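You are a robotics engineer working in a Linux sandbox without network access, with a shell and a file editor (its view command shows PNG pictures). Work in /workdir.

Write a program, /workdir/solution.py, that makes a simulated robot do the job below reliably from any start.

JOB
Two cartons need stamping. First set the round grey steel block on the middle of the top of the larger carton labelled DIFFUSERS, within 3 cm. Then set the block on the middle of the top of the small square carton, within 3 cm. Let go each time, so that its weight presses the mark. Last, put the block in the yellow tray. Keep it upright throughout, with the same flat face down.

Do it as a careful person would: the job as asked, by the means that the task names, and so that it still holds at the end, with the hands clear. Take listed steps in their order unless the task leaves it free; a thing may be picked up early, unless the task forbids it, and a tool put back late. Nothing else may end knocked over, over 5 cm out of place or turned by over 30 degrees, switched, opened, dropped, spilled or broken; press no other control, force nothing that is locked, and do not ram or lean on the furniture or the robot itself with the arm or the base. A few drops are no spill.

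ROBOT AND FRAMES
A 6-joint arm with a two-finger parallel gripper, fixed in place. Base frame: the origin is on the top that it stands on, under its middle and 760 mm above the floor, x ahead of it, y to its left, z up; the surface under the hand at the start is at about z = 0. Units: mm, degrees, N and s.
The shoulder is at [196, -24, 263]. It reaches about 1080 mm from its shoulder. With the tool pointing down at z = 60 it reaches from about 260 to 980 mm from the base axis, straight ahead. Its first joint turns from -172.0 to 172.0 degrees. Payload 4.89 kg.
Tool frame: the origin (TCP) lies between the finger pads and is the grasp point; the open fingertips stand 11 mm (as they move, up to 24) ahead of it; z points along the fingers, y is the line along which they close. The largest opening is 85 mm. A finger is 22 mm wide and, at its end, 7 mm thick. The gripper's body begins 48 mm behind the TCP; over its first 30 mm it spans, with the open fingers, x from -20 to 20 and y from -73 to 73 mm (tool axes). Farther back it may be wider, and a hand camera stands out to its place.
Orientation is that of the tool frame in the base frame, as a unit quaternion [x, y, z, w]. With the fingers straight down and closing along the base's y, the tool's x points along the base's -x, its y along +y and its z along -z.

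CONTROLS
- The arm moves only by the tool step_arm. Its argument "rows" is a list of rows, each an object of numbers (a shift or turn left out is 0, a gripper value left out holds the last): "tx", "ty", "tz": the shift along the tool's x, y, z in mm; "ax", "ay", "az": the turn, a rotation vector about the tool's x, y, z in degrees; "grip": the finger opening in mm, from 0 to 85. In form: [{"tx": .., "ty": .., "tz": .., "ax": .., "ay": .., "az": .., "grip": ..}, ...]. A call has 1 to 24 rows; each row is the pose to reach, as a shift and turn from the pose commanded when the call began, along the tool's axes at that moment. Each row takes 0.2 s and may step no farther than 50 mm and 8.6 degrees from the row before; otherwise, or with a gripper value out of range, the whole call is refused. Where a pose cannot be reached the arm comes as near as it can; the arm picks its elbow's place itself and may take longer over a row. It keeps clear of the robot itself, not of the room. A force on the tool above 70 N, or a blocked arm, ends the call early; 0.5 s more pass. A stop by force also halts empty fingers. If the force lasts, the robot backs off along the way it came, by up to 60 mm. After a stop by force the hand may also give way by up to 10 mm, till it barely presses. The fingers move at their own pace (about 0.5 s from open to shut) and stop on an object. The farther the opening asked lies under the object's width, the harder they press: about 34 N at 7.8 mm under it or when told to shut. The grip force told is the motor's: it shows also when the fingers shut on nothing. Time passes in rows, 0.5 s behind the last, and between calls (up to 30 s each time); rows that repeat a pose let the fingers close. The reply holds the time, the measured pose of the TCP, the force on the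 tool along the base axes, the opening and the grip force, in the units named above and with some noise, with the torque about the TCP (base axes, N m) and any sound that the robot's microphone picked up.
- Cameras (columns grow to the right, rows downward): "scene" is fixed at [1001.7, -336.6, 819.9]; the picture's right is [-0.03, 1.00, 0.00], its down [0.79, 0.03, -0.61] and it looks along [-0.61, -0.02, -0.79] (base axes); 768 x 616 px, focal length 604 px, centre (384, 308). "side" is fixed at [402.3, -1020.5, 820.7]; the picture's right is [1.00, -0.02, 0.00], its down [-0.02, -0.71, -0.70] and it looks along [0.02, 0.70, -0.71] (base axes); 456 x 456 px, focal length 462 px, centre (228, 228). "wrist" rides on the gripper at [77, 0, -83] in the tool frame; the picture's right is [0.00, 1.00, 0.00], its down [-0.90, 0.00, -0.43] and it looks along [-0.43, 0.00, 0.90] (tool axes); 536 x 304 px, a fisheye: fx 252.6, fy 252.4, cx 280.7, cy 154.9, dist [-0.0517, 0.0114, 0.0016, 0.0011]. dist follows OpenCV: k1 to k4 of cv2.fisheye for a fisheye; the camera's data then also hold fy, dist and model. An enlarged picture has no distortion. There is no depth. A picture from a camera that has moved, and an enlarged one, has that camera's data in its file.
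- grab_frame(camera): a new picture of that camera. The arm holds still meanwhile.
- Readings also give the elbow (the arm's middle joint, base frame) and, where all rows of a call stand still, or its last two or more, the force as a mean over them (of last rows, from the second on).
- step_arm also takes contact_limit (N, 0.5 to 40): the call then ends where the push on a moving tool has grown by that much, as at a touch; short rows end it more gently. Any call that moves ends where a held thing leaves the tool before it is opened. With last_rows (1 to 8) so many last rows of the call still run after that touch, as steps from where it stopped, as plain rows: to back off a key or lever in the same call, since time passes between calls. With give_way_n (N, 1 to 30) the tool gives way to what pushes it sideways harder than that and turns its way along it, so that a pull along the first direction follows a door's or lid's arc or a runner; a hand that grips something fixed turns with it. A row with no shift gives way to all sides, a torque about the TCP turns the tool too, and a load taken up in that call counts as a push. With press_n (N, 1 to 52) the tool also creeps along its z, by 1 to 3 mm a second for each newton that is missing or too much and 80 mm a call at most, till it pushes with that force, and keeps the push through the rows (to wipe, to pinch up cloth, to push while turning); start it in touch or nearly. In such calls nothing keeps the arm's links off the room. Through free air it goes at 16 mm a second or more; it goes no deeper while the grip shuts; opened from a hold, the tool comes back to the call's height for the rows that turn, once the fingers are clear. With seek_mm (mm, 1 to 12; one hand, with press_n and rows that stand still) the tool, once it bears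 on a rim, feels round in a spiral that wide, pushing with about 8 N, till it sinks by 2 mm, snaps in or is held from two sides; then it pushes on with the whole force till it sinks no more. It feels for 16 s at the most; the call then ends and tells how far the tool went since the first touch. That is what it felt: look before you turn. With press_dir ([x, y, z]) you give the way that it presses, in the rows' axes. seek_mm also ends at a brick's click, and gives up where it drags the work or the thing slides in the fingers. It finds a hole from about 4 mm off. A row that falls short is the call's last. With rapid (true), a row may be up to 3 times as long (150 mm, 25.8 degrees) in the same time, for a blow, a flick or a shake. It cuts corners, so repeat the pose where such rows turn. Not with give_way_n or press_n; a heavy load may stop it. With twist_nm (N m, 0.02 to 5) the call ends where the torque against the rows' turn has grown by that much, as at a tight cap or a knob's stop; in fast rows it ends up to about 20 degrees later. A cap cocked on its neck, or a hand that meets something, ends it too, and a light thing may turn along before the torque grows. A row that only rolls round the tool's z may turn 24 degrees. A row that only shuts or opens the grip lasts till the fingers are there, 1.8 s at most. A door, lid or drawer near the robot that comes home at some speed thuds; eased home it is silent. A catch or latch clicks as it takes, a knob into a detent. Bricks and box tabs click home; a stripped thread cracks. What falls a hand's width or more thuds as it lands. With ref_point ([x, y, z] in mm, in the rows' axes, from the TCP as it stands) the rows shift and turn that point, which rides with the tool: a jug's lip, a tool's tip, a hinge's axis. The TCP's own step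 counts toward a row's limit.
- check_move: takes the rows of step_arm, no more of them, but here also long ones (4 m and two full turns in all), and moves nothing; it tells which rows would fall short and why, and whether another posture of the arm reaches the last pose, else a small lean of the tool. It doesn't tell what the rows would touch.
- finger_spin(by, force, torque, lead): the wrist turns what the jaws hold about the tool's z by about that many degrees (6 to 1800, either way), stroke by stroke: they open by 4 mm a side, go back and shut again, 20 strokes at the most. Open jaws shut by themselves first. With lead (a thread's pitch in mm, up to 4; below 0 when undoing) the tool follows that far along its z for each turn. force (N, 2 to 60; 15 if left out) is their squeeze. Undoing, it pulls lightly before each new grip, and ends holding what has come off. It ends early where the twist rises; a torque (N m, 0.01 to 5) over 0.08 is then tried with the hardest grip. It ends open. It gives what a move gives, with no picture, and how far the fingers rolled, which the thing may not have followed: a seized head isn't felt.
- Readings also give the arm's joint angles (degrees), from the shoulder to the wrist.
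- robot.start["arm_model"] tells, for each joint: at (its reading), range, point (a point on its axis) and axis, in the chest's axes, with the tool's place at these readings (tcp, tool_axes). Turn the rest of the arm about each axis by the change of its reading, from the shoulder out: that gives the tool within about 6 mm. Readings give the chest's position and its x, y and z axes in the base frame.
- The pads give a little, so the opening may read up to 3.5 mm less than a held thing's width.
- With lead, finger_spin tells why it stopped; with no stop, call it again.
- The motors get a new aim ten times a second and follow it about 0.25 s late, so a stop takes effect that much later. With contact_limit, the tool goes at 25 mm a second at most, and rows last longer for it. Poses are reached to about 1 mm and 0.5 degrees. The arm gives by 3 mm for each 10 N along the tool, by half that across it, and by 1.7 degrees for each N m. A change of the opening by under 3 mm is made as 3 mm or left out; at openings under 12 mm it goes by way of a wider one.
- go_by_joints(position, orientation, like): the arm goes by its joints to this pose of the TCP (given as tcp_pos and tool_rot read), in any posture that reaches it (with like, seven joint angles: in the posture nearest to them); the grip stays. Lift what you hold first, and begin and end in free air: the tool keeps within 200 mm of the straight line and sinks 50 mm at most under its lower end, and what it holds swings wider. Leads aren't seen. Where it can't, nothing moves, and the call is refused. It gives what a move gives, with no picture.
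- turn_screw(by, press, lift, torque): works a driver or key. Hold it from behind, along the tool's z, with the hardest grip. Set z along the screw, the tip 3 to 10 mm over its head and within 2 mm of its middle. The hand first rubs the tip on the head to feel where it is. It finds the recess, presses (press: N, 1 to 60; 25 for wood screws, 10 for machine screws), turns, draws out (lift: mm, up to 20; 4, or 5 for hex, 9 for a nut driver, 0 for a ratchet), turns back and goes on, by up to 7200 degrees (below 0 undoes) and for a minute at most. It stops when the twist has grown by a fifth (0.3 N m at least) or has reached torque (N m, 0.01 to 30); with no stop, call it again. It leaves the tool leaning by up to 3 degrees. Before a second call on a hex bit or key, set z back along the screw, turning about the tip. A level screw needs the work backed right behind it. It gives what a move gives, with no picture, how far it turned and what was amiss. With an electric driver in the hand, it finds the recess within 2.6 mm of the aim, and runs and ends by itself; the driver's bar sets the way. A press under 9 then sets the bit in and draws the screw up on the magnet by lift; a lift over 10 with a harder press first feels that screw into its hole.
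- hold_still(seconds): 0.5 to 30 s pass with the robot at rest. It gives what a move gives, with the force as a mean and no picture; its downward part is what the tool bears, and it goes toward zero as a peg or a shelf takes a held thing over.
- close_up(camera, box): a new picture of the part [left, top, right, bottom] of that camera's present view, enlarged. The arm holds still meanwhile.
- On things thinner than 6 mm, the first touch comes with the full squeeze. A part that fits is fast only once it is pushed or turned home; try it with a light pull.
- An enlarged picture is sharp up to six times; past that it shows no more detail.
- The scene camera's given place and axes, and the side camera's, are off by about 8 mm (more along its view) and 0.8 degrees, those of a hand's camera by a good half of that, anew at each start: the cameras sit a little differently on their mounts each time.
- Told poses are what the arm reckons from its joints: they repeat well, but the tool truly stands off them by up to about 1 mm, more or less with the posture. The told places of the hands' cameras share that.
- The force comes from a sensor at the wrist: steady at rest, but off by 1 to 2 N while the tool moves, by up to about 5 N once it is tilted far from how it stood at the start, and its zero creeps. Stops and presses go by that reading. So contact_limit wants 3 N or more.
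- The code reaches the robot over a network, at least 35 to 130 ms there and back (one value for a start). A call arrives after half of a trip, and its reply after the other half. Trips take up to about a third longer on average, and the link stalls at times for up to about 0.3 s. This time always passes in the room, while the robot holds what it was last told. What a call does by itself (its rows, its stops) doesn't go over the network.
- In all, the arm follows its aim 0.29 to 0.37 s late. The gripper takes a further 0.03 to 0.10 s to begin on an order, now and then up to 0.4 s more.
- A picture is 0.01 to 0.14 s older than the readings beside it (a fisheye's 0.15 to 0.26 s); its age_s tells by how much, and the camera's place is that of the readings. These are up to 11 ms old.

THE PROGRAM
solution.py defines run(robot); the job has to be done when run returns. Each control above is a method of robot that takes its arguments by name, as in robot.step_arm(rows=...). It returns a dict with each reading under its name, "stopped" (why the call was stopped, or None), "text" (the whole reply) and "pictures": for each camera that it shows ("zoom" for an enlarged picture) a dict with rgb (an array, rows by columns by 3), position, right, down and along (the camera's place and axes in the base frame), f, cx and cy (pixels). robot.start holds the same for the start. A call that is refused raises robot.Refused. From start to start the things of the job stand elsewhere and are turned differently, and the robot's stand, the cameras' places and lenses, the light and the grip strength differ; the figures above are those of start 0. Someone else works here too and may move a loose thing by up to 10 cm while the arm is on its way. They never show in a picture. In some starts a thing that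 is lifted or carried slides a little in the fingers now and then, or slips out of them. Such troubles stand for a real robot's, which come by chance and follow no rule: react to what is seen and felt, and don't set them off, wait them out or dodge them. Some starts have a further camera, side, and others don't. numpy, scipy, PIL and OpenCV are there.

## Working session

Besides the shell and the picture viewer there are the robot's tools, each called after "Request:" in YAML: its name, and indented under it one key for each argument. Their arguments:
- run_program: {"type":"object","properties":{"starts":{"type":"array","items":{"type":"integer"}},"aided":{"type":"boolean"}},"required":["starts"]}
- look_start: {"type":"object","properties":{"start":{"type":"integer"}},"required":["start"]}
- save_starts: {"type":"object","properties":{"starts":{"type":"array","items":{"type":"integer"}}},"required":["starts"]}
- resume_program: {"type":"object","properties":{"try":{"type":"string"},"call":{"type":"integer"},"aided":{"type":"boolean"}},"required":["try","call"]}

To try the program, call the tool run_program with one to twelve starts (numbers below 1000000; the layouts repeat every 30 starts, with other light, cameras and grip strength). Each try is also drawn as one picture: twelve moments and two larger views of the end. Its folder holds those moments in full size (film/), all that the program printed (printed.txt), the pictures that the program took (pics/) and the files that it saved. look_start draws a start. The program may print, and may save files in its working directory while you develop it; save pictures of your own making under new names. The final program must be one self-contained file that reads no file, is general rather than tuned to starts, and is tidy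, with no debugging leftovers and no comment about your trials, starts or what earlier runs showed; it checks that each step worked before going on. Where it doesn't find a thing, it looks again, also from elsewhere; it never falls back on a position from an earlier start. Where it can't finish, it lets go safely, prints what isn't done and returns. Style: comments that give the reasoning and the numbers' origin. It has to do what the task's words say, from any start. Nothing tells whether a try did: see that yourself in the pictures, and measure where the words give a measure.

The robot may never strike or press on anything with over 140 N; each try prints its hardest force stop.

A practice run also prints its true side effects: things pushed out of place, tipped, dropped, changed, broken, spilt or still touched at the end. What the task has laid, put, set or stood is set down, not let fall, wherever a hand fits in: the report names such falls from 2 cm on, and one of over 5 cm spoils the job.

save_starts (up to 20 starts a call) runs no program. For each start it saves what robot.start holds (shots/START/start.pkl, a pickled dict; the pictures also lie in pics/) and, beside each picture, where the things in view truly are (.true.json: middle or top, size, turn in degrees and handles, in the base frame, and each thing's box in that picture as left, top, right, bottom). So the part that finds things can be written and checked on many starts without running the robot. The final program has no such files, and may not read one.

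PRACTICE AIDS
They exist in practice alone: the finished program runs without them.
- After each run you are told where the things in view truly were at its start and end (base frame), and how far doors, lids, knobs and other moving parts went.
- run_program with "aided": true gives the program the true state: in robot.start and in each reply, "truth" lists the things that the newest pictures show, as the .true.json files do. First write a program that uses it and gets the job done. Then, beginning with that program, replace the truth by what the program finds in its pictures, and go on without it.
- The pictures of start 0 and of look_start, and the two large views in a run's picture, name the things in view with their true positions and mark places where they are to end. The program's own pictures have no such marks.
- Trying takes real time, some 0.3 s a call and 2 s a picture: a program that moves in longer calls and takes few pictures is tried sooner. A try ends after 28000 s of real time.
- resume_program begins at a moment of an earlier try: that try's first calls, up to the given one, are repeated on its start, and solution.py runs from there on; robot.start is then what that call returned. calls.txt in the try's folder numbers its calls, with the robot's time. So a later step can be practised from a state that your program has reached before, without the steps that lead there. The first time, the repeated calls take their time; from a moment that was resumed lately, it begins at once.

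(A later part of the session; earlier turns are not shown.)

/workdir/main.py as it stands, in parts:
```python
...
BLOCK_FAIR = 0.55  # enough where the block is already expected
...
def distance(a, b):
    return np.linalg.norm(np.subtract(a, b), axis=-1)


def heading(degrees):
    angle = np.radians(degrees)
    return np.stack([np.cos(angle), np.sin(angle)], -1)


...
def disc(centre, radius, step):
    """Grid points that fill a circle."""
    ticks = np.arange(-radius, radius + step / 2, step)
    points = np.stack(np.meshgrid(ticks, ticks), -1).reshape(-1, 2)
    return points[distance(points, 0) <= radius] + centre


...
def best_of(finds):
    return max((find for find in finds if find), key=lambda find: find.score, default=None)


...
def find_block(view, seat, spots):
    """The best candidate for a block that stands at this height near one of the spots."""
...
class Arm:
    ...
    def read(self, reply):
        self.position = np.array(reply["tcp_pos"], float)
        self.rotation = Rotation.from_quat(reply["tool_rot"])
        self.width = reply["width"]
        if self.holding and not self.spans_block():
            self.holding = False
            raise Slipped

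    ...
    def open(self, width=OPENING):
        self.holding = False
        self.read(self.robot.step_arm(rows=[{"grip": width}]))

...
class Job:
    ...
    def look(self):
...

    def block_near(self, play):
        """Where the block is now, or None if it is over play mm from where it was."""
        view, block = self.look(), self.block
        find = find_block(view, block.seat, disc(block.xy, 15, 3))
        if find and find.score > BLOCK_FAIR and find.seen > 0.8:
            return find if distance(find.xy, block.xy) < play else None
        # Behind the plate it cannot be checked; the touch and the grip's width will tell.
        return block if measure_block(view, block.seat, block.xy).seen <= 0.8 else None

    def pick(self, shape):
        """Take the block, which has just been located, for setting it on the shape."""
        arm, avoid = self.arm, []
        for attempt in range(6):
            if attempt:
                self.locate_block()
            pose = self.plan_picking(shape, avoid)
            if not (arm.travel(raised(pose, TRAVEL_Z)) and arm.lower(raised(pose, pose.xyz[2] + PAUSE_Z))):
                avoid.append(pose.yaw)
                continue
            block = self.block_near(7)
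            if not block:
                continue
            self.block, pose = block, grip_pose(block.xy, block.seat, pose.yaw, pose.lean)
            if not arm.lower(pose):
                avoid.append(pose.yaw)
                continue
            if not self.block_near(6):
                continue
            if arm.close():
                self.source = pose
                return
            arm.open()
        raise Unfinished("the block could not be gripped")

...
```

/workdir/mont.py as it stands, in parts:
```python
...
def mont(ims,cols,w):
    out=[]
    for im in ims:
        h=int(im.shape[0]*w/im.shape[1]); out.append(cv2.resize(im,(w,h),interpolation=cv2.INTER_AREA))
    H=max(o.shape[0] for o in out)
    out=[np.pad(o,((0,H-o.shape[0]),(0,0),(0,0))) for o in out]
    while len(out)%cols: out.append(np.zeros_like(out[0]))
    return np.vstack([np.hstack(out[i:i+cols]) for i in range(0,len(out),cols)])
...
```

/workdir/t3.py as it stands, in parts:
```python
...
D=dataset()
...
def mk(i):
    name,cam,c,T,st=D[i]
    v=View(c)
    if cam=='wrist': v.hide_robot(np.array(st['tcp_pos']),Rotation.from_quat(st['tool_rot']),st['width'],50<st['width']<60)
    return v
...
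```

```bash
cd /workdir && tail -45 runs/006_start21/trace.txt | cut -c1-200; ls runs/006_start21/pics | head -50; cat mont.py; cat showlog.py; cat v3.py
```

```text
   124 step_arm 151.2 [352.2, -631.5, 89.7] F [0.1, 0.2, 0.3] w 76.2  ([352.0, -632.0, 71.0], 0)
   125 step_arm 153.0 [351.7, -631.3, 190.2] F [0.0, 0.2, 0.0] w 76.2  ([352.0, -632.0, 71.0], 0)
   126 step_arm 154.3 [351.5, -631.2, 249.6] F [0.0, 0.7, -0.7] w 76.2  ([352.0, -632.0, 71.0], 0)
locate_block () -> None ([352.7, -631.9] 60 1.00 1.00) ERR [-0.2, 0.7]
rests_on (small carton) -> True ([352.7, -631.9] 60 1.00 1.00) TRUE_OFF 3.61
plan_placing (yellow tray) -> ([186.7, -256.8, 27.0] -3.74 0) 
plan_picking (yellow tray) -> ([352.7, -631.9, 83.0] -65.14 0) 
   130 step_arm 156.4 [352.5, -631.8, 190.5] F [0.0, 0.8, -0.1] w 76.2  ([352.0, -632.0, 71.0], 0)
   131 step_arm 157.6 [352.3, -631.9, 149.8] F [0.6, 0.1, 0.7] w 76.2  ([352.0, -632.0, 71.0], 0)
   132 step_arm 159.2 [352.8, -631.8, 127.9] F [-0.1, 0.2, 0.4] w 76.2  ([352.0, -632.0, 71.0], 0)
block_near (7) -> ([352.5, -631.4] 60 1.00 1.00)  ERR [0.3, 0.7]
   134 step_arm 162.2 [352.3, -631.9, 83.5] F [0.2, 0.6, 0.8] w 76.2  ([352.0, -632.0, 71.0], 0)
block_near (6) -> ([352.3, -630.1] 60 0.90 0.90)  ERR [1.6, 1.0]
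   136 step_arm 164.3 [352.5, -631.8, 83.9] F [0.1, 1.4, 3.2] w 56.1  ([352.0, -632.0, 71.0], 0)
   137 step_arm 166.0 [353.0, -631.5, 189.1] F [0.5, 0.3, -4.9] w 56.1  ([353.0, -632.0, 176.0], 0)
   138 step_arm 168.4 [243.5, -381.4, 190.4] F [0.2, 0.2, 0.2] w 0.0 stopped in row 9: the held thing left the too ([247.0, -431.0, 11.0], 0)
   139 step_arm 170.0 [243.6, -381.6, 190.4] F [0.0, -0.1, 0.2] w 76.5  ([247.0, -431.0, 11.0], 0)
   140 step_arm 171.1 [243.8, -381.0, 249.7] F [0.6, 0.4, -0.2] w 76.5  ([247.0, -431.0, 11.0], 0)
   142 step_arm 172.9 [246.8, -430.4, 250.0] F [0.5, 0.6, 0.2] w 76.5  ([247.0, -431.0, 11.0], 0)
locate_block () -> None ([247.6, -431.6] 0 1.00 1.00) ERR [-0.7, 0.3]
plan_placing (yellow tray) -> ([186.7, -256.8, 27.0] -3.74 0) 
plan_picking (yellow tray) -> ([247.6, -431.6, 23.0] -66.51 0) 
   146 step_arm 174.9 [247.7, -431.2, 190.3] F [-0.1, 0.4, 0.1] w 76.5  ([247.0, -431.0, 11.0], 0)
   147 step_arm 176.1 [247.9, -431.0, 150.1] F [0.5, 1.2, 0.0] w 76.5  ([247.0, -431.0, 11.0], 0)
   148 step_arm 180.1 [247.7, -431.9, 68.3] F [0.2, 0.2, 0.1] w 76.5  ([247.0, -431.0, 11.0], 0)
block_near (7) -> ([247.5, -430.1] 0 0.98 1.00)  ERR [0.6, 0.8]
   150 step_arm 182.9 [247.5, -430.8, 22.7] F [0.1, 0.4, 0.5] w 76.5  ([247.0, -431.0, 11.0], 0)
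block_near (6) -> ([246.7, -428.9] 0 0.81 0.95)  ERR [2.1, 0.6]
   152 step_arm 184.9 [247.6, -429.9, 22.6] F [-0.1, 0.2, -0.1] w 56.1  ([247.0, -430.0, 11.0], 0)
   153 step_arm 187.0 [247.3, -430.0, 190.5] F [0.6, 0.4, -5.2] w 56.1  ([247.0, -430.0, 179.0], 0)
   154 step_arm 188.6 [210.7, -304.6, 189.0] F [0.5, -0.1, -4.2] w 56.1  ([210.0, -305.0, 177.0], 0)
locate_shape (yellow tray) -> None ([188.7, -259.0] 87.62 0.65 0.77) ERR [0.7, -3.0]
plan_placing (yellow tray) -> ([188.7, -259.0, 27.0] -3.58 0) 
   157 step_arm 191.7 [188.2, -259.7, 190.8] F [0.1, 0.3, -4.1] w 56.1  ([188.0, -260.0, 179.0], 0)
   158 step_arm 197.3 [188.8, -258.3, 71.9] F [-0.2, 0.1, -3.9] w 56.1  ([189.0, -258.0, 60.0], 0)
stays_put (yellow tray) -> True 
   160 step_arm 199.8 [188.6, -258.8, 37.5] F [-0.1, 1.0, -4.4] w 56.1  ([188.0, -259.0, 26.0], 0)
   161 step_arm 201.8 [188.8, -259.7, 26.6] F [0.6, 0.4, -1.1] w 56.1 stopped in row 7: the force on the tool chang ([189.0, -260.0, 15.0], 0)
touch_down (([188.7, -259.0, 27.0] -3.58 0)) -> True 
stays_put (yellow tray) -> True 
   163 step_arm 203.3 [188.7, -259.6, 26.7] F [0.3, 0.1, 0.0] w 76.8  ([189.0, -260.0, 15.0], 0)
   164 step_arm 205.4 [189.3, -258.5, 189.9] F [0.2, 0.3, -0.9] w 76.8  ([189.0, -260.0, 15.0], 0)
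   165 step_arm 208.0 [211.4, -305.5, 221.4] F [-0.3, 0.0, -0.9] w 76.8  ([189.0, -260.0, 15.0], 0)
locate_block () -> None ([190.0, -261.4] 4 1.00 1.00) ERR [-1.7, 0.3]
rests_on (yellow tray) -> True ([190.0, -261.4] 4 1.00 1.00) TRUE_OFF 5.10
000_scene.json
000_scene.png
000_side.json
000_side.png
000_wrist.json
000_wrist.png
004_wrist.json
004_wrist.png
006_wrist.json
006_wrist.png
008_wrist.json
008_wrist.png
011_wrist.json
011_wrist.png
013_wrist.json
013_wrist.png
017_wrist.json
017_wrist.png
019_wrist.json
019_wrist.png
027_wrist.json
027_wrist.png
030_wrist.json
030_wrist.png
032_wrist.json
032_wrist.png
040_wrist.json
040_wrist.png
042_wrist.json
042_wrist.png
046_wrist.json
046_wrist.png
053_wrist.json
053_wrist.png
055_wrist.json
055_wrist.png
059_wrist.json
059_wrist.png
066_wrist.json
066_wrist.png
068_wrist.json
068_wrist.png
075_wrist.json
075_wrist.png
078_wrist.json
078_wrist.png
085_wrist.json
085_wrist.png
087_wrist.json
087_wrist.png
import pickle,sys,cv2,numpy as np
def mont(ims,cols,w):
    out=[]
    for im in ims:
        h=int(im.shape[0]*w/im.shape[1]); out.append(cv2.resize(im,(w,h),interpolation=cv2.INTER_AREA))
    H=max(o.shape[0] for o in out)
    out=[np.pad(o,((0,H-o.shape[0]),(0,0),(0,0))) for o in out]
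    while len(out)%cols: out.append(np.zeros_like(out[0]))
    return np.vstack([np.hstack(out[i:i+cols]) for i in range(0,len(out),cols)])
if __name__=='__main__':
  for cam,cols,w,n in (('scene',3,640,9),('wrist',4,500,20),('side',5,400,20)):
    for a in range(0,40,n):
        ims=[]
        for s in range(a,min(40,a+n)):
            im=pickle.load(open(f'shots/{s}/start.pkl','rb'))['pictures'][cam]['rgb'][...,::-1].copy()
            cv2.putText(im,str(s),(10,30),0,1,(0,0,255),2); ims.append(im)
        cv2.imwrite(f'view/{cam}{a}.jpg',mont(ims,cols,w),[1,92])
import pickle,sys,cv2,numpy as np
from mont import mont
L=pickle.load(open(sys.argv[1]+'/log.pkl','rb'))
ims=[]
for tag,r in L:
    if 'wrist' in r['pictures']:
        im=r['pictures']['wrist']['rgb'][...,::-1].copy(); cv2.putText(im,tag,(10,20),0,.6,(0,0,255),1); ims.append(im)
cv2.imwrite('view/a.jpg',mont(ims[:16],4,480),[1,90])
print(L[1][1].keys(), L[1][1]['text'], L[1][1]['truth'])
from t3 import *
from mont import mont
R=pickle.load(open('r3.pkl','rb'))
ims=[]
def crop(c,v,b,txt):
    im=c['rgb'][...,::-1].copy()
    P=v.project(at_height(b.xy+heading(np.arange(0,360,20))*27.3,b.seat+22))
    u=P.mean(0).astype(int); im=cv2.getRectSubPix(im,(120,120),tuple(map(float,u))); im=cv2.resize(im,(240,240))
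    for p in (P-u+60)*2: cv2.circle(im,tuple(p.astype(int).tolist()),1,(0,255,0))
    cv2.putText(im,txt+f' {b.score:.2f}',(2,14),0,.5,(0,0,255),1); return im
B=[x for x in R if x['what']=='block']
for x in sorted(B,key=lambda x:-x['other'])[:8]:
    v=mk(x['i']); c,T=D[x['i']][2:4]; G=work_area(4); o=find_block(v,0,G[distance(G,T['steel bench block']['centre'][:2])>80]); ims.append(crop(c,v,o,x['name']+x['cam'])); print(o)
for x in sorted([x for x in B if x['err']<14 and x['off']<30 and x['cam']=='wrist'],key=lambda x:x['score'])[:8]:
    v=mk(x['i']); c,T=D[x['i']][2:4]; t=T['steel bench block']; o=find_block(v,t['foot_top_z'][0],disc(np.array(t['centre'][:2]),20,3)); ims.append(crop(c,v,o,x['name']))
A=mont(ims,8,240)
ims=[]
for x in sorted([x for x in R if x['what']=='large carton' and x['cam']=='wrist' and x['off']<30],key=lambda x:x['score']/x['seen'])[:40:10]:
    v=mk(x['i']); c=D[x['i']][2]; im=c['rgb'][...,::-1].copy(); im[...,0]=v.colours['card']*255; cv2.putText(im,x['name'],(2,14),0,.5,(0,0,255),1); ims.append(im)
cv2.imwrite('view/a.jpg',np.vstack([A,mont(ims,4,480)]))
```

```bash
cd /workdir && cat > sh.py <<'EOF'
import pickle,sys,cv2,numpy as np
from mont import mont
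L=dict(pickle.load(open(sys.argv[1]+'/log.pkl','rb')))
ims=[]
for tag in sys.argv[2:]:
    r=L[tag]
    for cam,p in r['pictures'].items():
        im=p['rgb'][...,::-1].copy(); cv2.putText(im,tag,(10,20),0,.6,(0,0,255),1); ims.append(im)
cv2.imwrite('view/a.jpg',mont(ims,min(3,len(ims)),600),[1,92])
EOF
python3 sh.py runs/006_start21 33 35 46 57 73 77
```

```text
(no output)
```

View /workdir/view/a.jpg

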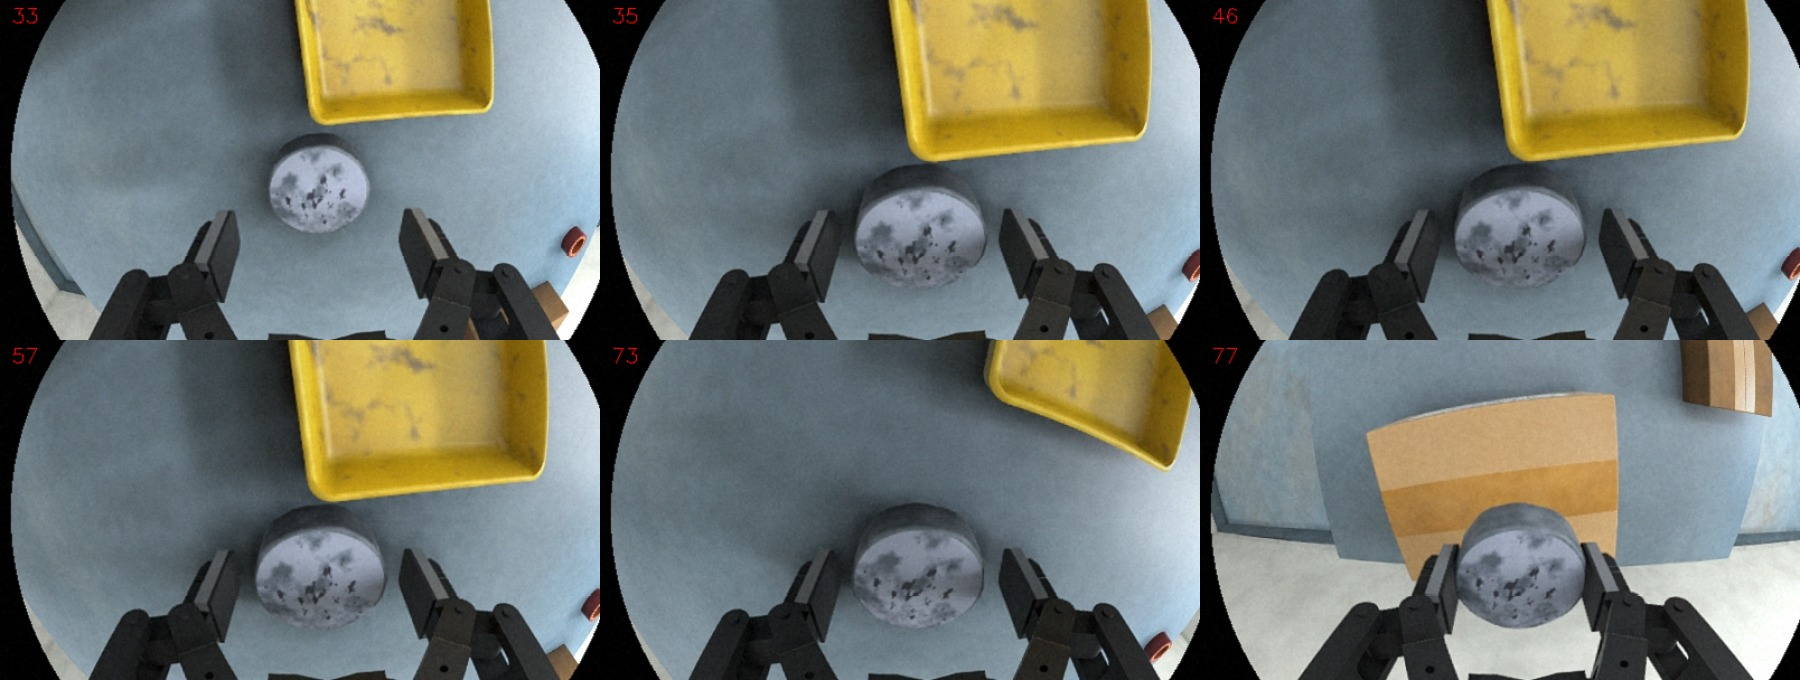

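```bash
cd /workdir && cat geo.py | head -80; cat t3.py; cat a3.py
```

```text
import numpy as np,cv2,pickle,json,glob,os
def project(c,P):
    d=np.asarray(P,float)-c['position']; x,y,z=d@c['right'],d@c['down'],d@c['along']
    if 'dist' in c and c.get('model')=='fisheye':
        r=np.hypot(x,y)+1e-9; t=np.arctan2(r,z); k=c['dist']; t2=t*t
        s=t*(1+t2*(k[0]+t2*(k[1]+t2*(k[2]+t2*k[3]))))/r
        return np.stack([c['cx']+c['f']*x*s,c['cy']+c['fy']*y*s],-1)
    z=np.maximum(z,1)
    return np.stack([c['cx']+c['f']*x/z,c['cy']+c['f']*y/z],-1)
def rect(c,z,x0,x1,y0,y1,s):
    X,Y=np.meshgrid(np.arange(x0,x1,s),np.arange(y0,y1,s))
    uv=project(c,np.stack([X,Y,X*0+z],-1)).astype(np.float32)
    return cv2.remap(c['rgb'],uv[...,0],uv[...,1],cv2.INTER_LINEAR)
def dataset():
    out=[]
    for s in sorted(map(int,os.listdir('shots'))):
        d=pickle.load(open(f'shots/{s}/start.pkl','rb')); T={}
        for f in glob.glob(f'shots/{s}/pics/*.true.json'):
            for t in json.load(open(f))['things']: T[t['name']]=t
        for n,c in d['pictures'].items(): out.append((f'{s}',n,c,T,d))
    for f in sorted(glob.glob('runs/00[34]*/log.pkl')):
        T={}
        for i,(tag,r) in enumerate(pickle.load(open(f,'rb'))):
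            T=dict(T); T.update({t['name']:t for t in r['truth']})
            if i==0 or 'state' not in r: continue
            for n,c in r['pictures'].items(): out.append((f.split('/')[1][9:]+'.'+str(i)+tag.split()[0],n,c,T,r['state']))
    return out
from geo import dataset
from main import *
import time,pickle
from multiprocessing import Pool
cv2.setNumThreads(1)
D=dataset()
N={LARGE:'stock box',SMALL:'small cardboard box',TRAY:'yellow parts tray'}
def mk(i):
    name,cam,c,T,st=D[i]
    v=View(c)
    if cam=='wrist': v.hide_robot(np.array(st['tcp_pos']),Rotation.from_quat(st['tool_rot']),st['width'],50<st['width']<60)
    return v
def one(i):
    name,cam,c,T,st=D[i]; v=mk(i); out=[]
    j=Job.__new__(Job); j.fits={sh:Fit(np.array(T[N[sh]]['centre'][:2]),T[N[sh]]['yaw'],1,1) for sh in TARGETS if N[sh] in T}
    tcp=np.array(st['tcp_pos'])
    for sh,t in j.fits.items():
        f=j.shape_in(v,sh)
        out.append(dict(i=i,name=name,cam=cam,what=sh.name,err=distance(f.xy,t.xy) if f else 999,score=f.score if f else 0,seen=f.seen if f else 0,off=distance(tcp[:2],t.xy),h=tcp[2]-sh.seat,w=st['width']))
    if st['width']>62:
        t=T['steel bench block']; t0=time.time(); f=j.block_in(v); xy=np.array(t['centre'][:2])
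        G=work_area(4); o=find_block(v,0,G[distance(G,xy)>80]) if t['foot_top_z'][0]<3 else None
        out.append(dict(i=i,name=name,cam=cam,what='block',err=distance(f.xy,xy)+10*max(0,abs(f.seat-t['foot_top_z'][0])-2),score=f.score,seen=f.seen,off=distance(tcp[:2],xy),h=tcp[2]-t['foot_top_z'][0],other=o.score if o else 0,w=st['width']))
    return out
if __name__=='__main__':
    with Pool(2) as p: R=sum(p.map(one,range(len(D))),[])
    pickle.dump(R,open('r3.pkl','wb'))
import pickle,numpy as np
R=pickle.load(open('r3.pkl','rb'))
np.set_printoptions(precision=2,suppress=True,linewidth=200)
G={'fixed0':lambda r:r['cam']!='wrist' and '.' not in r['name'],
'above':lambda r:r['cam']=='wrist' and r['off']<30 and r['h']>105,
'mid':lambda r:r['cam']=='wrist' and r['off']<30 and 55<r['h']<=105,
'low':lambda r:r['cam']=='wrist' and r['off']<30 and r['h']<=55}
for w in ('large carton','small carton','yellow tray','block'):
    for g,f in G.items():
        r=[x for x in R if x['what']==w and f(x)]
        if not r: continue
        lim=45 if g=='fixed0' else 14
        ok=[x for x in r if x['err']<lim]
        print(w,g,len(r),len(ok),'err',np.percentile([x['err'] for x in ok],[50,100]),'score',np.percentile([x['score'] for x in ok],[0,10,50]),'sup',np.percentile([x['score']/x['seen'] for x in ok],[0,10]),[(x['name'],int(x['err']),round(float(x['score']),2)) for x in r if x['err']>=lim][:5])
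    bad=sorted([x for x in R if x['what']==w and x['err']>(45 if x['cam']!='wrist' else 25)],key=lambda x:-x['score'])[:6]
    print('   wrong',[(x['name'],x['cam'],int(x['err']),round(float(x['score']),2),round(float(x['seen']),2)) for x in bad])
print([(x['name'],x['cam'],round(float(x['other']),2)) for x in sorted([x for x in R if x['what']=='block'],key=lambda x:-x['other'])[:8]])
```

```bash
cd /workdir && cat > t4.py <<'EOF'
# close views: score at the true place against the best score at empty places nearby
from t3 import *
def one(i):
    name,cam,c,T,st=D[i]
    if cam!='wrist' or st['width']<62: return []
    t=T['steel bench block']; xy=np.array(t['centre'][:2]); tcp=np.array(st['tcp_pos']); h=tcp[2]-t['foot_top_z'][0]
    if h>100 or distance(tcp[:2],xy)>130: return []
    v=mk(i); seat=t['foot_top_z'][0]; seat=min((0,4,60,110),key=lambda s:abs(s-seat))
    f=find_block(v,seat,disc(xy,15,3))
    o=best_of(find_block(v,seat,disc(xy+heading(a)*r,15,3)) for a in range(0,360,45) for r in (45,70,))
    return [(name,round(h),round(distance(tcp[:2],xy)),round(f.score,2),round(f.seen,2),round(distance(f.xy,xy),1),round(o.score,2))]
if __name__=='__main__':
    with Pool(2) as p: R=sum(p.map(one,range(len(D))),[])
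    print(len(R)); 
    for r in sorted(R,key=lambda r:r[3])[:12]: print(*r)
    print()
    for r in sorted(R,key=lambda r:-r[6])[:8]: print(*r)
EOF
OMP_NUM_THREADS=1 python3 t4.py; nproc
```

```text
129
6.12low 76 1 0.09 1.0 2.7 0.31
6.29low 76 1 0.1 1.0 2.3 0.29
26.4low 70 62 0.11 1.0 8.5 0.96
6.13low 76 1 0.11 1.0 4.8 0.29
6.20low 76 1 0.11 1.0 15.7 0.29
6.21low 76 1 0.11 1.0 5.2 0.3
6.22at 76 1 0.11 1.0 5.5 0.31
6.28low 76 1 0.11 1.0 13.2 0.29
6.6at 68 4 0.12 1.0 17.0 0.3
6.14at 76 1 0.12 1.0 14.1 0.31
6.30at 76 1 0.13 1.0 14.1 0.31
6.36low 81 0 0.15 1.0 14.6 0.31

26.4low 70 62 0.11 1.0 8.5 0.96
21.12low 70 53 0.27 0.78 15.4 0.93
12.4low 71 62 0.99 0.99 22.1 0.78
21.6at 24 0 0.83 1.0 7.4 0.42
21.4low 69 0 0.99 1.0 5.8 0.39
12.5low 71 95 0.95 1.0 8.5 0.38
26.6at 24 1 0.75 1.0 2.5 0.38
21.5low 69 0 0.99 1.0 5.7 0.37
2
```

```bash
cd /workdir && python3 - <<'EOF'
s=open('main.py').read()
a=s.index('    def block_near(self, play):'); b=s.index('    def pick(self, shape):')
s=s[:a]+'''    def block_near(self, play):
        """Where the block is now, or None if it is seen over play mm from where it was."""
        block = self.block
        find = find_block(self.look(), block.seat, disc(block.xy, 120, 3))
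        if not find or find.score < BLOCK_FAIR:
            # Behind the plate or in the hand's shadow it shows poorly; touch and grip width will tell.
            return block
        return find if distance(find.xy, block.xy) < play else None

'''+s[b:]
open('main.py','w').write(s)
EOF
cat main.py devtail.py > solution.py
```

```text
(no output)
```

Request:
run_program:
  starts: [36,37,41,42,45,49,52,53,55,31,56,51]
  aided: true

```text
start 36: the program ran to its end; ended at 106 s after 85 calls; force stops 0; side effects: none; picture: runs/007_start36/film.png
truly, at the start (base frame, mm): steel bench block middle [226.0, -247.0, 11.0], turned 53.0 degrees; stock box middle [496.0, -606.0, 55.0], turned -29.0 degrees; small cardboard box middle [687.0, -326.0, 30.0], turned 67.0 degrees; yellow parts tray middle [304.0, -383.0, 14.0], turned 36.0 degrees; insulating tape roll middle [484.0, -209.0, 9.0], turned 135.0 degrees
truly, at the end (base frame, mm): steel bench block middle [302.0, -386.0, 15.0], turned 60.0 degrees; stock box middle [496.0, -606.0, 55.0], turned -29.0 degrees; small cardboard box middle [687.0, -326.0, 30.0], turned 67.0 degrees; yellow parts tray middle [304.0, -383.0, 14.0], turned 36.0 degrees; insulating tape roll middle [484.0, -209.0, 9.0], turned 135.0 degrees
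The block was set down and let go: large carton.
The block was set down and let go: small carton.
The block was set down and let go: yellow tray.

start 37: the program ran to its end; ended at 122 s after 145 calls; force stops 0; side effects: none; picture: runs/007_start37/film.png
truly, at the start (base frame, mm): steel bench block middle [370.0, -89.0, 11.0], turned -43.0 degrees; stock box middle [744.0, -299.0, 55.0], turned -21.0 degrees; small cardboard box middle [753.0, 71.0, 30.0], turned 67.0 degrees; yellow parts tray middle [135.0, -283.0, 14.0], turned -162.0 degrees
truly, at the end (base frame, mm): steel bench block middle [134.0, -285.0, 15.0], turned -103.0 degrees; stock box middle [744.0, -299.0, 55.0], turned -21.0 degrees; small cardboard box middle [753.0, 71.0, 30.0], turned 67.0 degrees; yellow parts tray middle [135.0, -283.0, 14.0], turned -162.0 degrees
The block was set down and let go: large carton.
The block was set down and let go: small carton.
The block was set down and let go: yellow tray.

start 41: the program ran to its end; ended at 163 s after 126 calls; force stops 0; side effects: none; picture: runs/007_start41/film.png
truly, at the start (base frame, mm): steel bench block middle [60.0, 357.0, 11.0], turned -46.0 degrees; stock box middle [395.0, 491.0, 55.0], turned 139.0 degrees; small cardboard box middle [294.0, 817.0, 30.0], turned -64.0 degrees; yellow parts tray middle [90.0, 540.0, 14.0], turned 74.0 degrees; insulating tape roll middle [42.0, 651.0, 9.0], turned -135.0 degrees
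truly, at the end (base frame, mm): steel bench block middle [89.0, 540.0, 15.0], turned -128.0 degrees; stock box middle [395.0, 491.0, 55.0], turned 139.0 degrees; small cardboard box middle [294.0, 817.0, 30.0], turned -65.0 degrees; yellow parts tray middle [90.0, 540.0, 14.0], turned 73.0 degrees; insulating tape roll middle [42.0, 651.0, 9.0], turned -135.0 degrees
The block slipped out of the fingers; it is picked up again.
The block slipped out of the fingers; it is picked up again.
The block slipped out of the fingers; it is picked up again.
The block was set down and let go: large carton.
The block was set down and let go: small carton.
The block was set down and let go: yellow tray.

start 42: the program ran to its end; ended at 110 s after 85 calls; force stops 0; side effects: none; picture: runs/007_start42/film.png
truly, at the start (base frame, mm): steel bench block middle [564.0, -540.0, 11.0], turned -163.0 degrees; stock box middle [380.0, -750.0, 55.0], turned -29.0 degrees; small cardboard box middle [663.0, -450.0, 30.0], turned 47.0 degrees; yellow parts tray middle [188.0, -479.0, 14.0], turned -35.0 degrees; insulating tape roll middle [610.0, -284.0, 9.0], turned 135.0 degrees
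truly, at the end (base frame, mm): steel bench block middle [187.0, -476.0, 15.0], turned -170.0 degrees; stock box middle [380.0, -750.0, 55.0], turned -29.0 degrees; small cardboard box middle [663.0, -450.0, 30.0], turned 47.0 degrees; yellow parts tray middle [188.0, -480.0, 14.0], turned -35.0 degrees
The block was set down and let go: large carton.
The block was set down and let go: small carton.
The block was set down and let go: yellow tray.

start 45: the program ran to its end; ended at 102 s after 85 calls; force stops 0; side effects: none; picture: runs/007_start45/film.png
truly, at the start (base frame, mm): steel bench block middle [-8.0, 384.0, 11.0], turned -49.0 degrees; stock box middle [551.0, 510.0, 55.0], turned 142.0 degrees; small cardboard box middle [387.0, 719.0, 30.0], turned 61.0 degrees; yellow parts tray middle [278.0, 431.0, 14.0], turned 0.0 degrees; insulating tape roll middle [45.0, 648.0, 9.0], turned -135.0 degrees
truly, at the end (base frame, mm): steel bench block middle [277.0, 429.0, 15.0], turned -67.0 degrees; stock box middle [551.0, 510.0, 55.0], turned 142.0 degrees; small cardboard box middle [387.0, 719.0, 30.0], turned 60.0 degrees; yellow parts tray middle [278.0, 430.0, 14.0], turned 0.0 degrees; insulating tape roll middle [45.0, 648.0, 9.0], turned -135.0 degrees
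The block was set down and let go: large carton.
The block was set down and let go: small carton.
The block was set down and let go: yellow tray.

start 49: the program ran to its end; ended at 128 s after 101 calls; force stops 0; side effects: none; picture: runs/007_start49/film.png
truly, at the start (base frame, mm): steel bench block middle [474.0, -402.0, 11.0], turned -65.0 degrees; stock box middle [506.0, -648.0, 55.0], turned -135.0 degrees; small cardboard box middle [591.0, -468.0, 30.0], turned 46.0 degrees; yellow parts tray middle [348.0, -515.0, 14.0], turned -16.0 degrees
truly, at the end (base frame, mm): steel bench block middle [348.0, -513.0, 15.0], turned -108.0 degrees; stock box middle [506.0, -648.0, 55.0], turned -135.0 degrees; small cardboard box middle [591.0, -468.0, 30.0], turned 46.0 degrees; yellow parts tray middle [348.0, -515.0, 14.0], turned -16.0 degrees
The block was set down and let go: large carton.
The block slipped out of the fingers; it is picked up again.
The block was set down and let go: small carton.
The block was set down and let go: yellow tray.

start 52: the program ran to its end; ended at 109 s after 85 calls; force stops 0; side effects: none; picture: runs/007_start52/film.png
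truly, at the start (base frame, mm): steel bench block middle [344.0, -28.0, 11.0], turned 82.0 degrees; stock box middle [117.0, -505.0, 55.0], turned 148.0 degrees; small cardboard box middle [652.0, -421.0, 30.0], turned 175.0 degrees; yellow parts tray middle [274.0, -258.0, 14.0], turned -3.0 degrees; insulating tape roll middle [462.0, -137.0, 9.0], turned 135.0 degrees
truly, at the end (base frame, mm): steel bench block middle [272.0, -258.0, 15.0], turned 17.0 degrees; stock box middle [117.0, -505.0, 55.0], turned 148.0 degrees; small cardboard box middle [652.0, -421.0, 30.0], turned 175.0 degrees; yellow parts tray middle [273.0, -258.0, 14.0], turned -3.0 degrees; insulating tape roll middle [462.0, -137.0, 9.0], turned 135.0 degrees
The block was set down and let go: large carton.
The block was set down and let go: small carton.
The block was set down and let go: yellow tray.

start 53: the program ran to its end; ended at 251 s after 178 calls; force stops 0; side effects: bench block was dropped, not set down; steel bench block was let fall 14 cm into its place; picture: runs/007_start53/film.png
truly, at the start (base frame, mm): steel bench block middle [216.0, 241.0, 11.0], turned -127.0 degrees; stock box middle [585.0, 369.0, 55.0], turned -124.0 degrees; small cardboard box middle [394.0, 596.0, 30.0], turned -63.0 degrees; yellow parts tray middle [363.0, 7.0, 14.0], turned -127.0 degrees; insulating tape roll middle [85.0, 411.0, 9.0], turned -135.0 degrees
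truly, at the end (base frame, mm): steel bench block middle [373.0, 32.0, 15.0], turned 155.0 degrees; stock box middle [586.0, 369.0, 55.0], turned -124.0 degrees; small cardboard box middle [394.0, 596.0, 30.0], turned -63.0 degrees; yellow parts tray middle [347.0, 21.0, 14.0], turned -124.0 degrees
The block was set down and let go: large carton.
The block slipped out of the fingers; it is picked up again.
The block slipped out of the fingers; it is picked up again.
The block was set down and let go: small carton.
The block slipped out of the fingers; it is picked up again.
Stopped: the block could not be gripped. Not done: yellow tray.

start 55: the program ran to its end; ended at 112 s after 98 calls; force stops 0; side effects: none; picture: runs/007_start55/film.png
truly, at the start (base frame, mm): steel bench block middle [479.0, -180.0, 11.0], turned -118.0 degrees; stock box middle [404.0, -668.0, 55.0], turned -133.0 degrees; small cardboard box middle [559.0, -491.0, 30.0], turned -137.0 degrees; yellow parts tray middle [371.0, -425.0, 14.0], turned -134.0 degrees; insulating tape roll middle [547.0, -146.0, 9.0], turned 135.0 degrees
truly, at the end (base frame, mm): steel bench block middle [370.0, -427.0, 15.0], turned -161.0 degrees; stock box middle [404.0, -668.0, 55.0], turned -133.0 degrees; small cardboard box middle [559.0, -491.0, 30.0], turned -137.0 degrees; yellow parts tray middle [371.0, -425.0, 14.0], turned -134.0 degrees; insulating tape roll middle [547.0, -146.0, 9.0], turned 135.0 degrees
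The block was set down and let go: large carton.
The block was set down and let go: small carton.
The block slipped out of the fingers; it is picked up again.
The block was set down and let go: yellow tray.

start 31: the program ran to its end; ended at 112 s after 85 calls; force stops 0; side effects: none; picture: runs/007_start31/film.png
truly, at the start (base frame, mm): steel bench block middle [354.0, -117.0, 11.0], turned 170.0 degrees; stock box middle [339.0, -652.0, 55.0], turned 39.0 degrees; small cardboard box middle [646.0, -392.0, 30.0], turned -159.0 degrees; yellow parts tray middle [453.0, -305.0, 14.0], turned -69.0 degrees
truly, at the end (base frame, mm): steel bench block middle [454.0, -307.0, 15.0], turned -147.0 degrees; stock box middle [339.0, -652.0, 55.0], turned 39.0 degrees; small cardboard box middle [646.0, -392.0, 30.0], turned -159.0 degrees; yellow parts tray middle [453.0, -305.0, 14.0], turned -69.0 degrees; insulating tape roll middle [598.0, -202.0, 9.0], turned 135.0 degrees
The block was set down and let go: large carton.
The block was set down and let go: small carton.
The block was set down and let go: yellow tray.

start 56: the program ran to its end; ended at 161 s after 138 calls; force stops 0; side effects: none; picture: runs/007_start56/film.png
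truly, at the start (base frame, mm): steel bench block middle [623.0, -438.0, 11.0], turned 110.0 degrees; stock box middle [515.0, -657.0, 55.0], turned -135.0 degrees; small cardboard box middle [728.0, -304.0, 30.0], turned 140.0 degrees; yellow parts tray middle [479.0, -388.0, 14.0], turned -148.0 degrees
truly, at the end (base frame, mm): steel bench block middle [477.0, -389.0, 15.0], turned 98.0 degrees; stock box middle [516.0, -657.0, 55.0], turned -135.0 degrees; small cardboard box middle [728.0, -304.0, 30.0], turned 141.0 degrees; yellow parts tray middle [479.0, -388.0, 14.0], turned -148.0 degrees; insulating tape roll middle [643.0, -247.0, 9.0], turned 135.0 degrees
The block slipped out of the fingers; it is picked up again.
The block slipped out of the fingers; it is picked up again.
The block was set down and let go: large carton.
The block was set down and let go: small carton.
The block slipped out of the fingers; it is picked up again.
The block was set down and let go: yellow tray.

start 51: the program ran to its end; ended at 40 s after 57 calls; force stops 0; side effects: none; picture: runs/007_start51/film.png
truly, at the start (base frame, mm): steel bench block middle [225.0, -396.0, 11.0], turned -10.0 degrees; stock box middle [65.0, -800.0, 55.0], turned -171.0 degrees; small cardboard box middle [349.0, -630.0, 30.0], turned -84.0 degrees; yellow parts tray middle [188.0, -256.0, 14.0], turned -92.0 degrees
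truly, at the end (base frame, mm): steel bench block middle [225.0, -396.0, 11.0], turned -10.0 degrees; stock box middle [65.0, -800.0, 55.0], turned -171.0 degrees; small cardboard box middle [349.0, -630.0, 30.0], turned -84.0 degrees; yellow parts tray middle [188.0, -256.0, 14.0], turned -92.0 degrees
Stopped: the block was not found. Not done: large carton, small carton, yellow tray.
```

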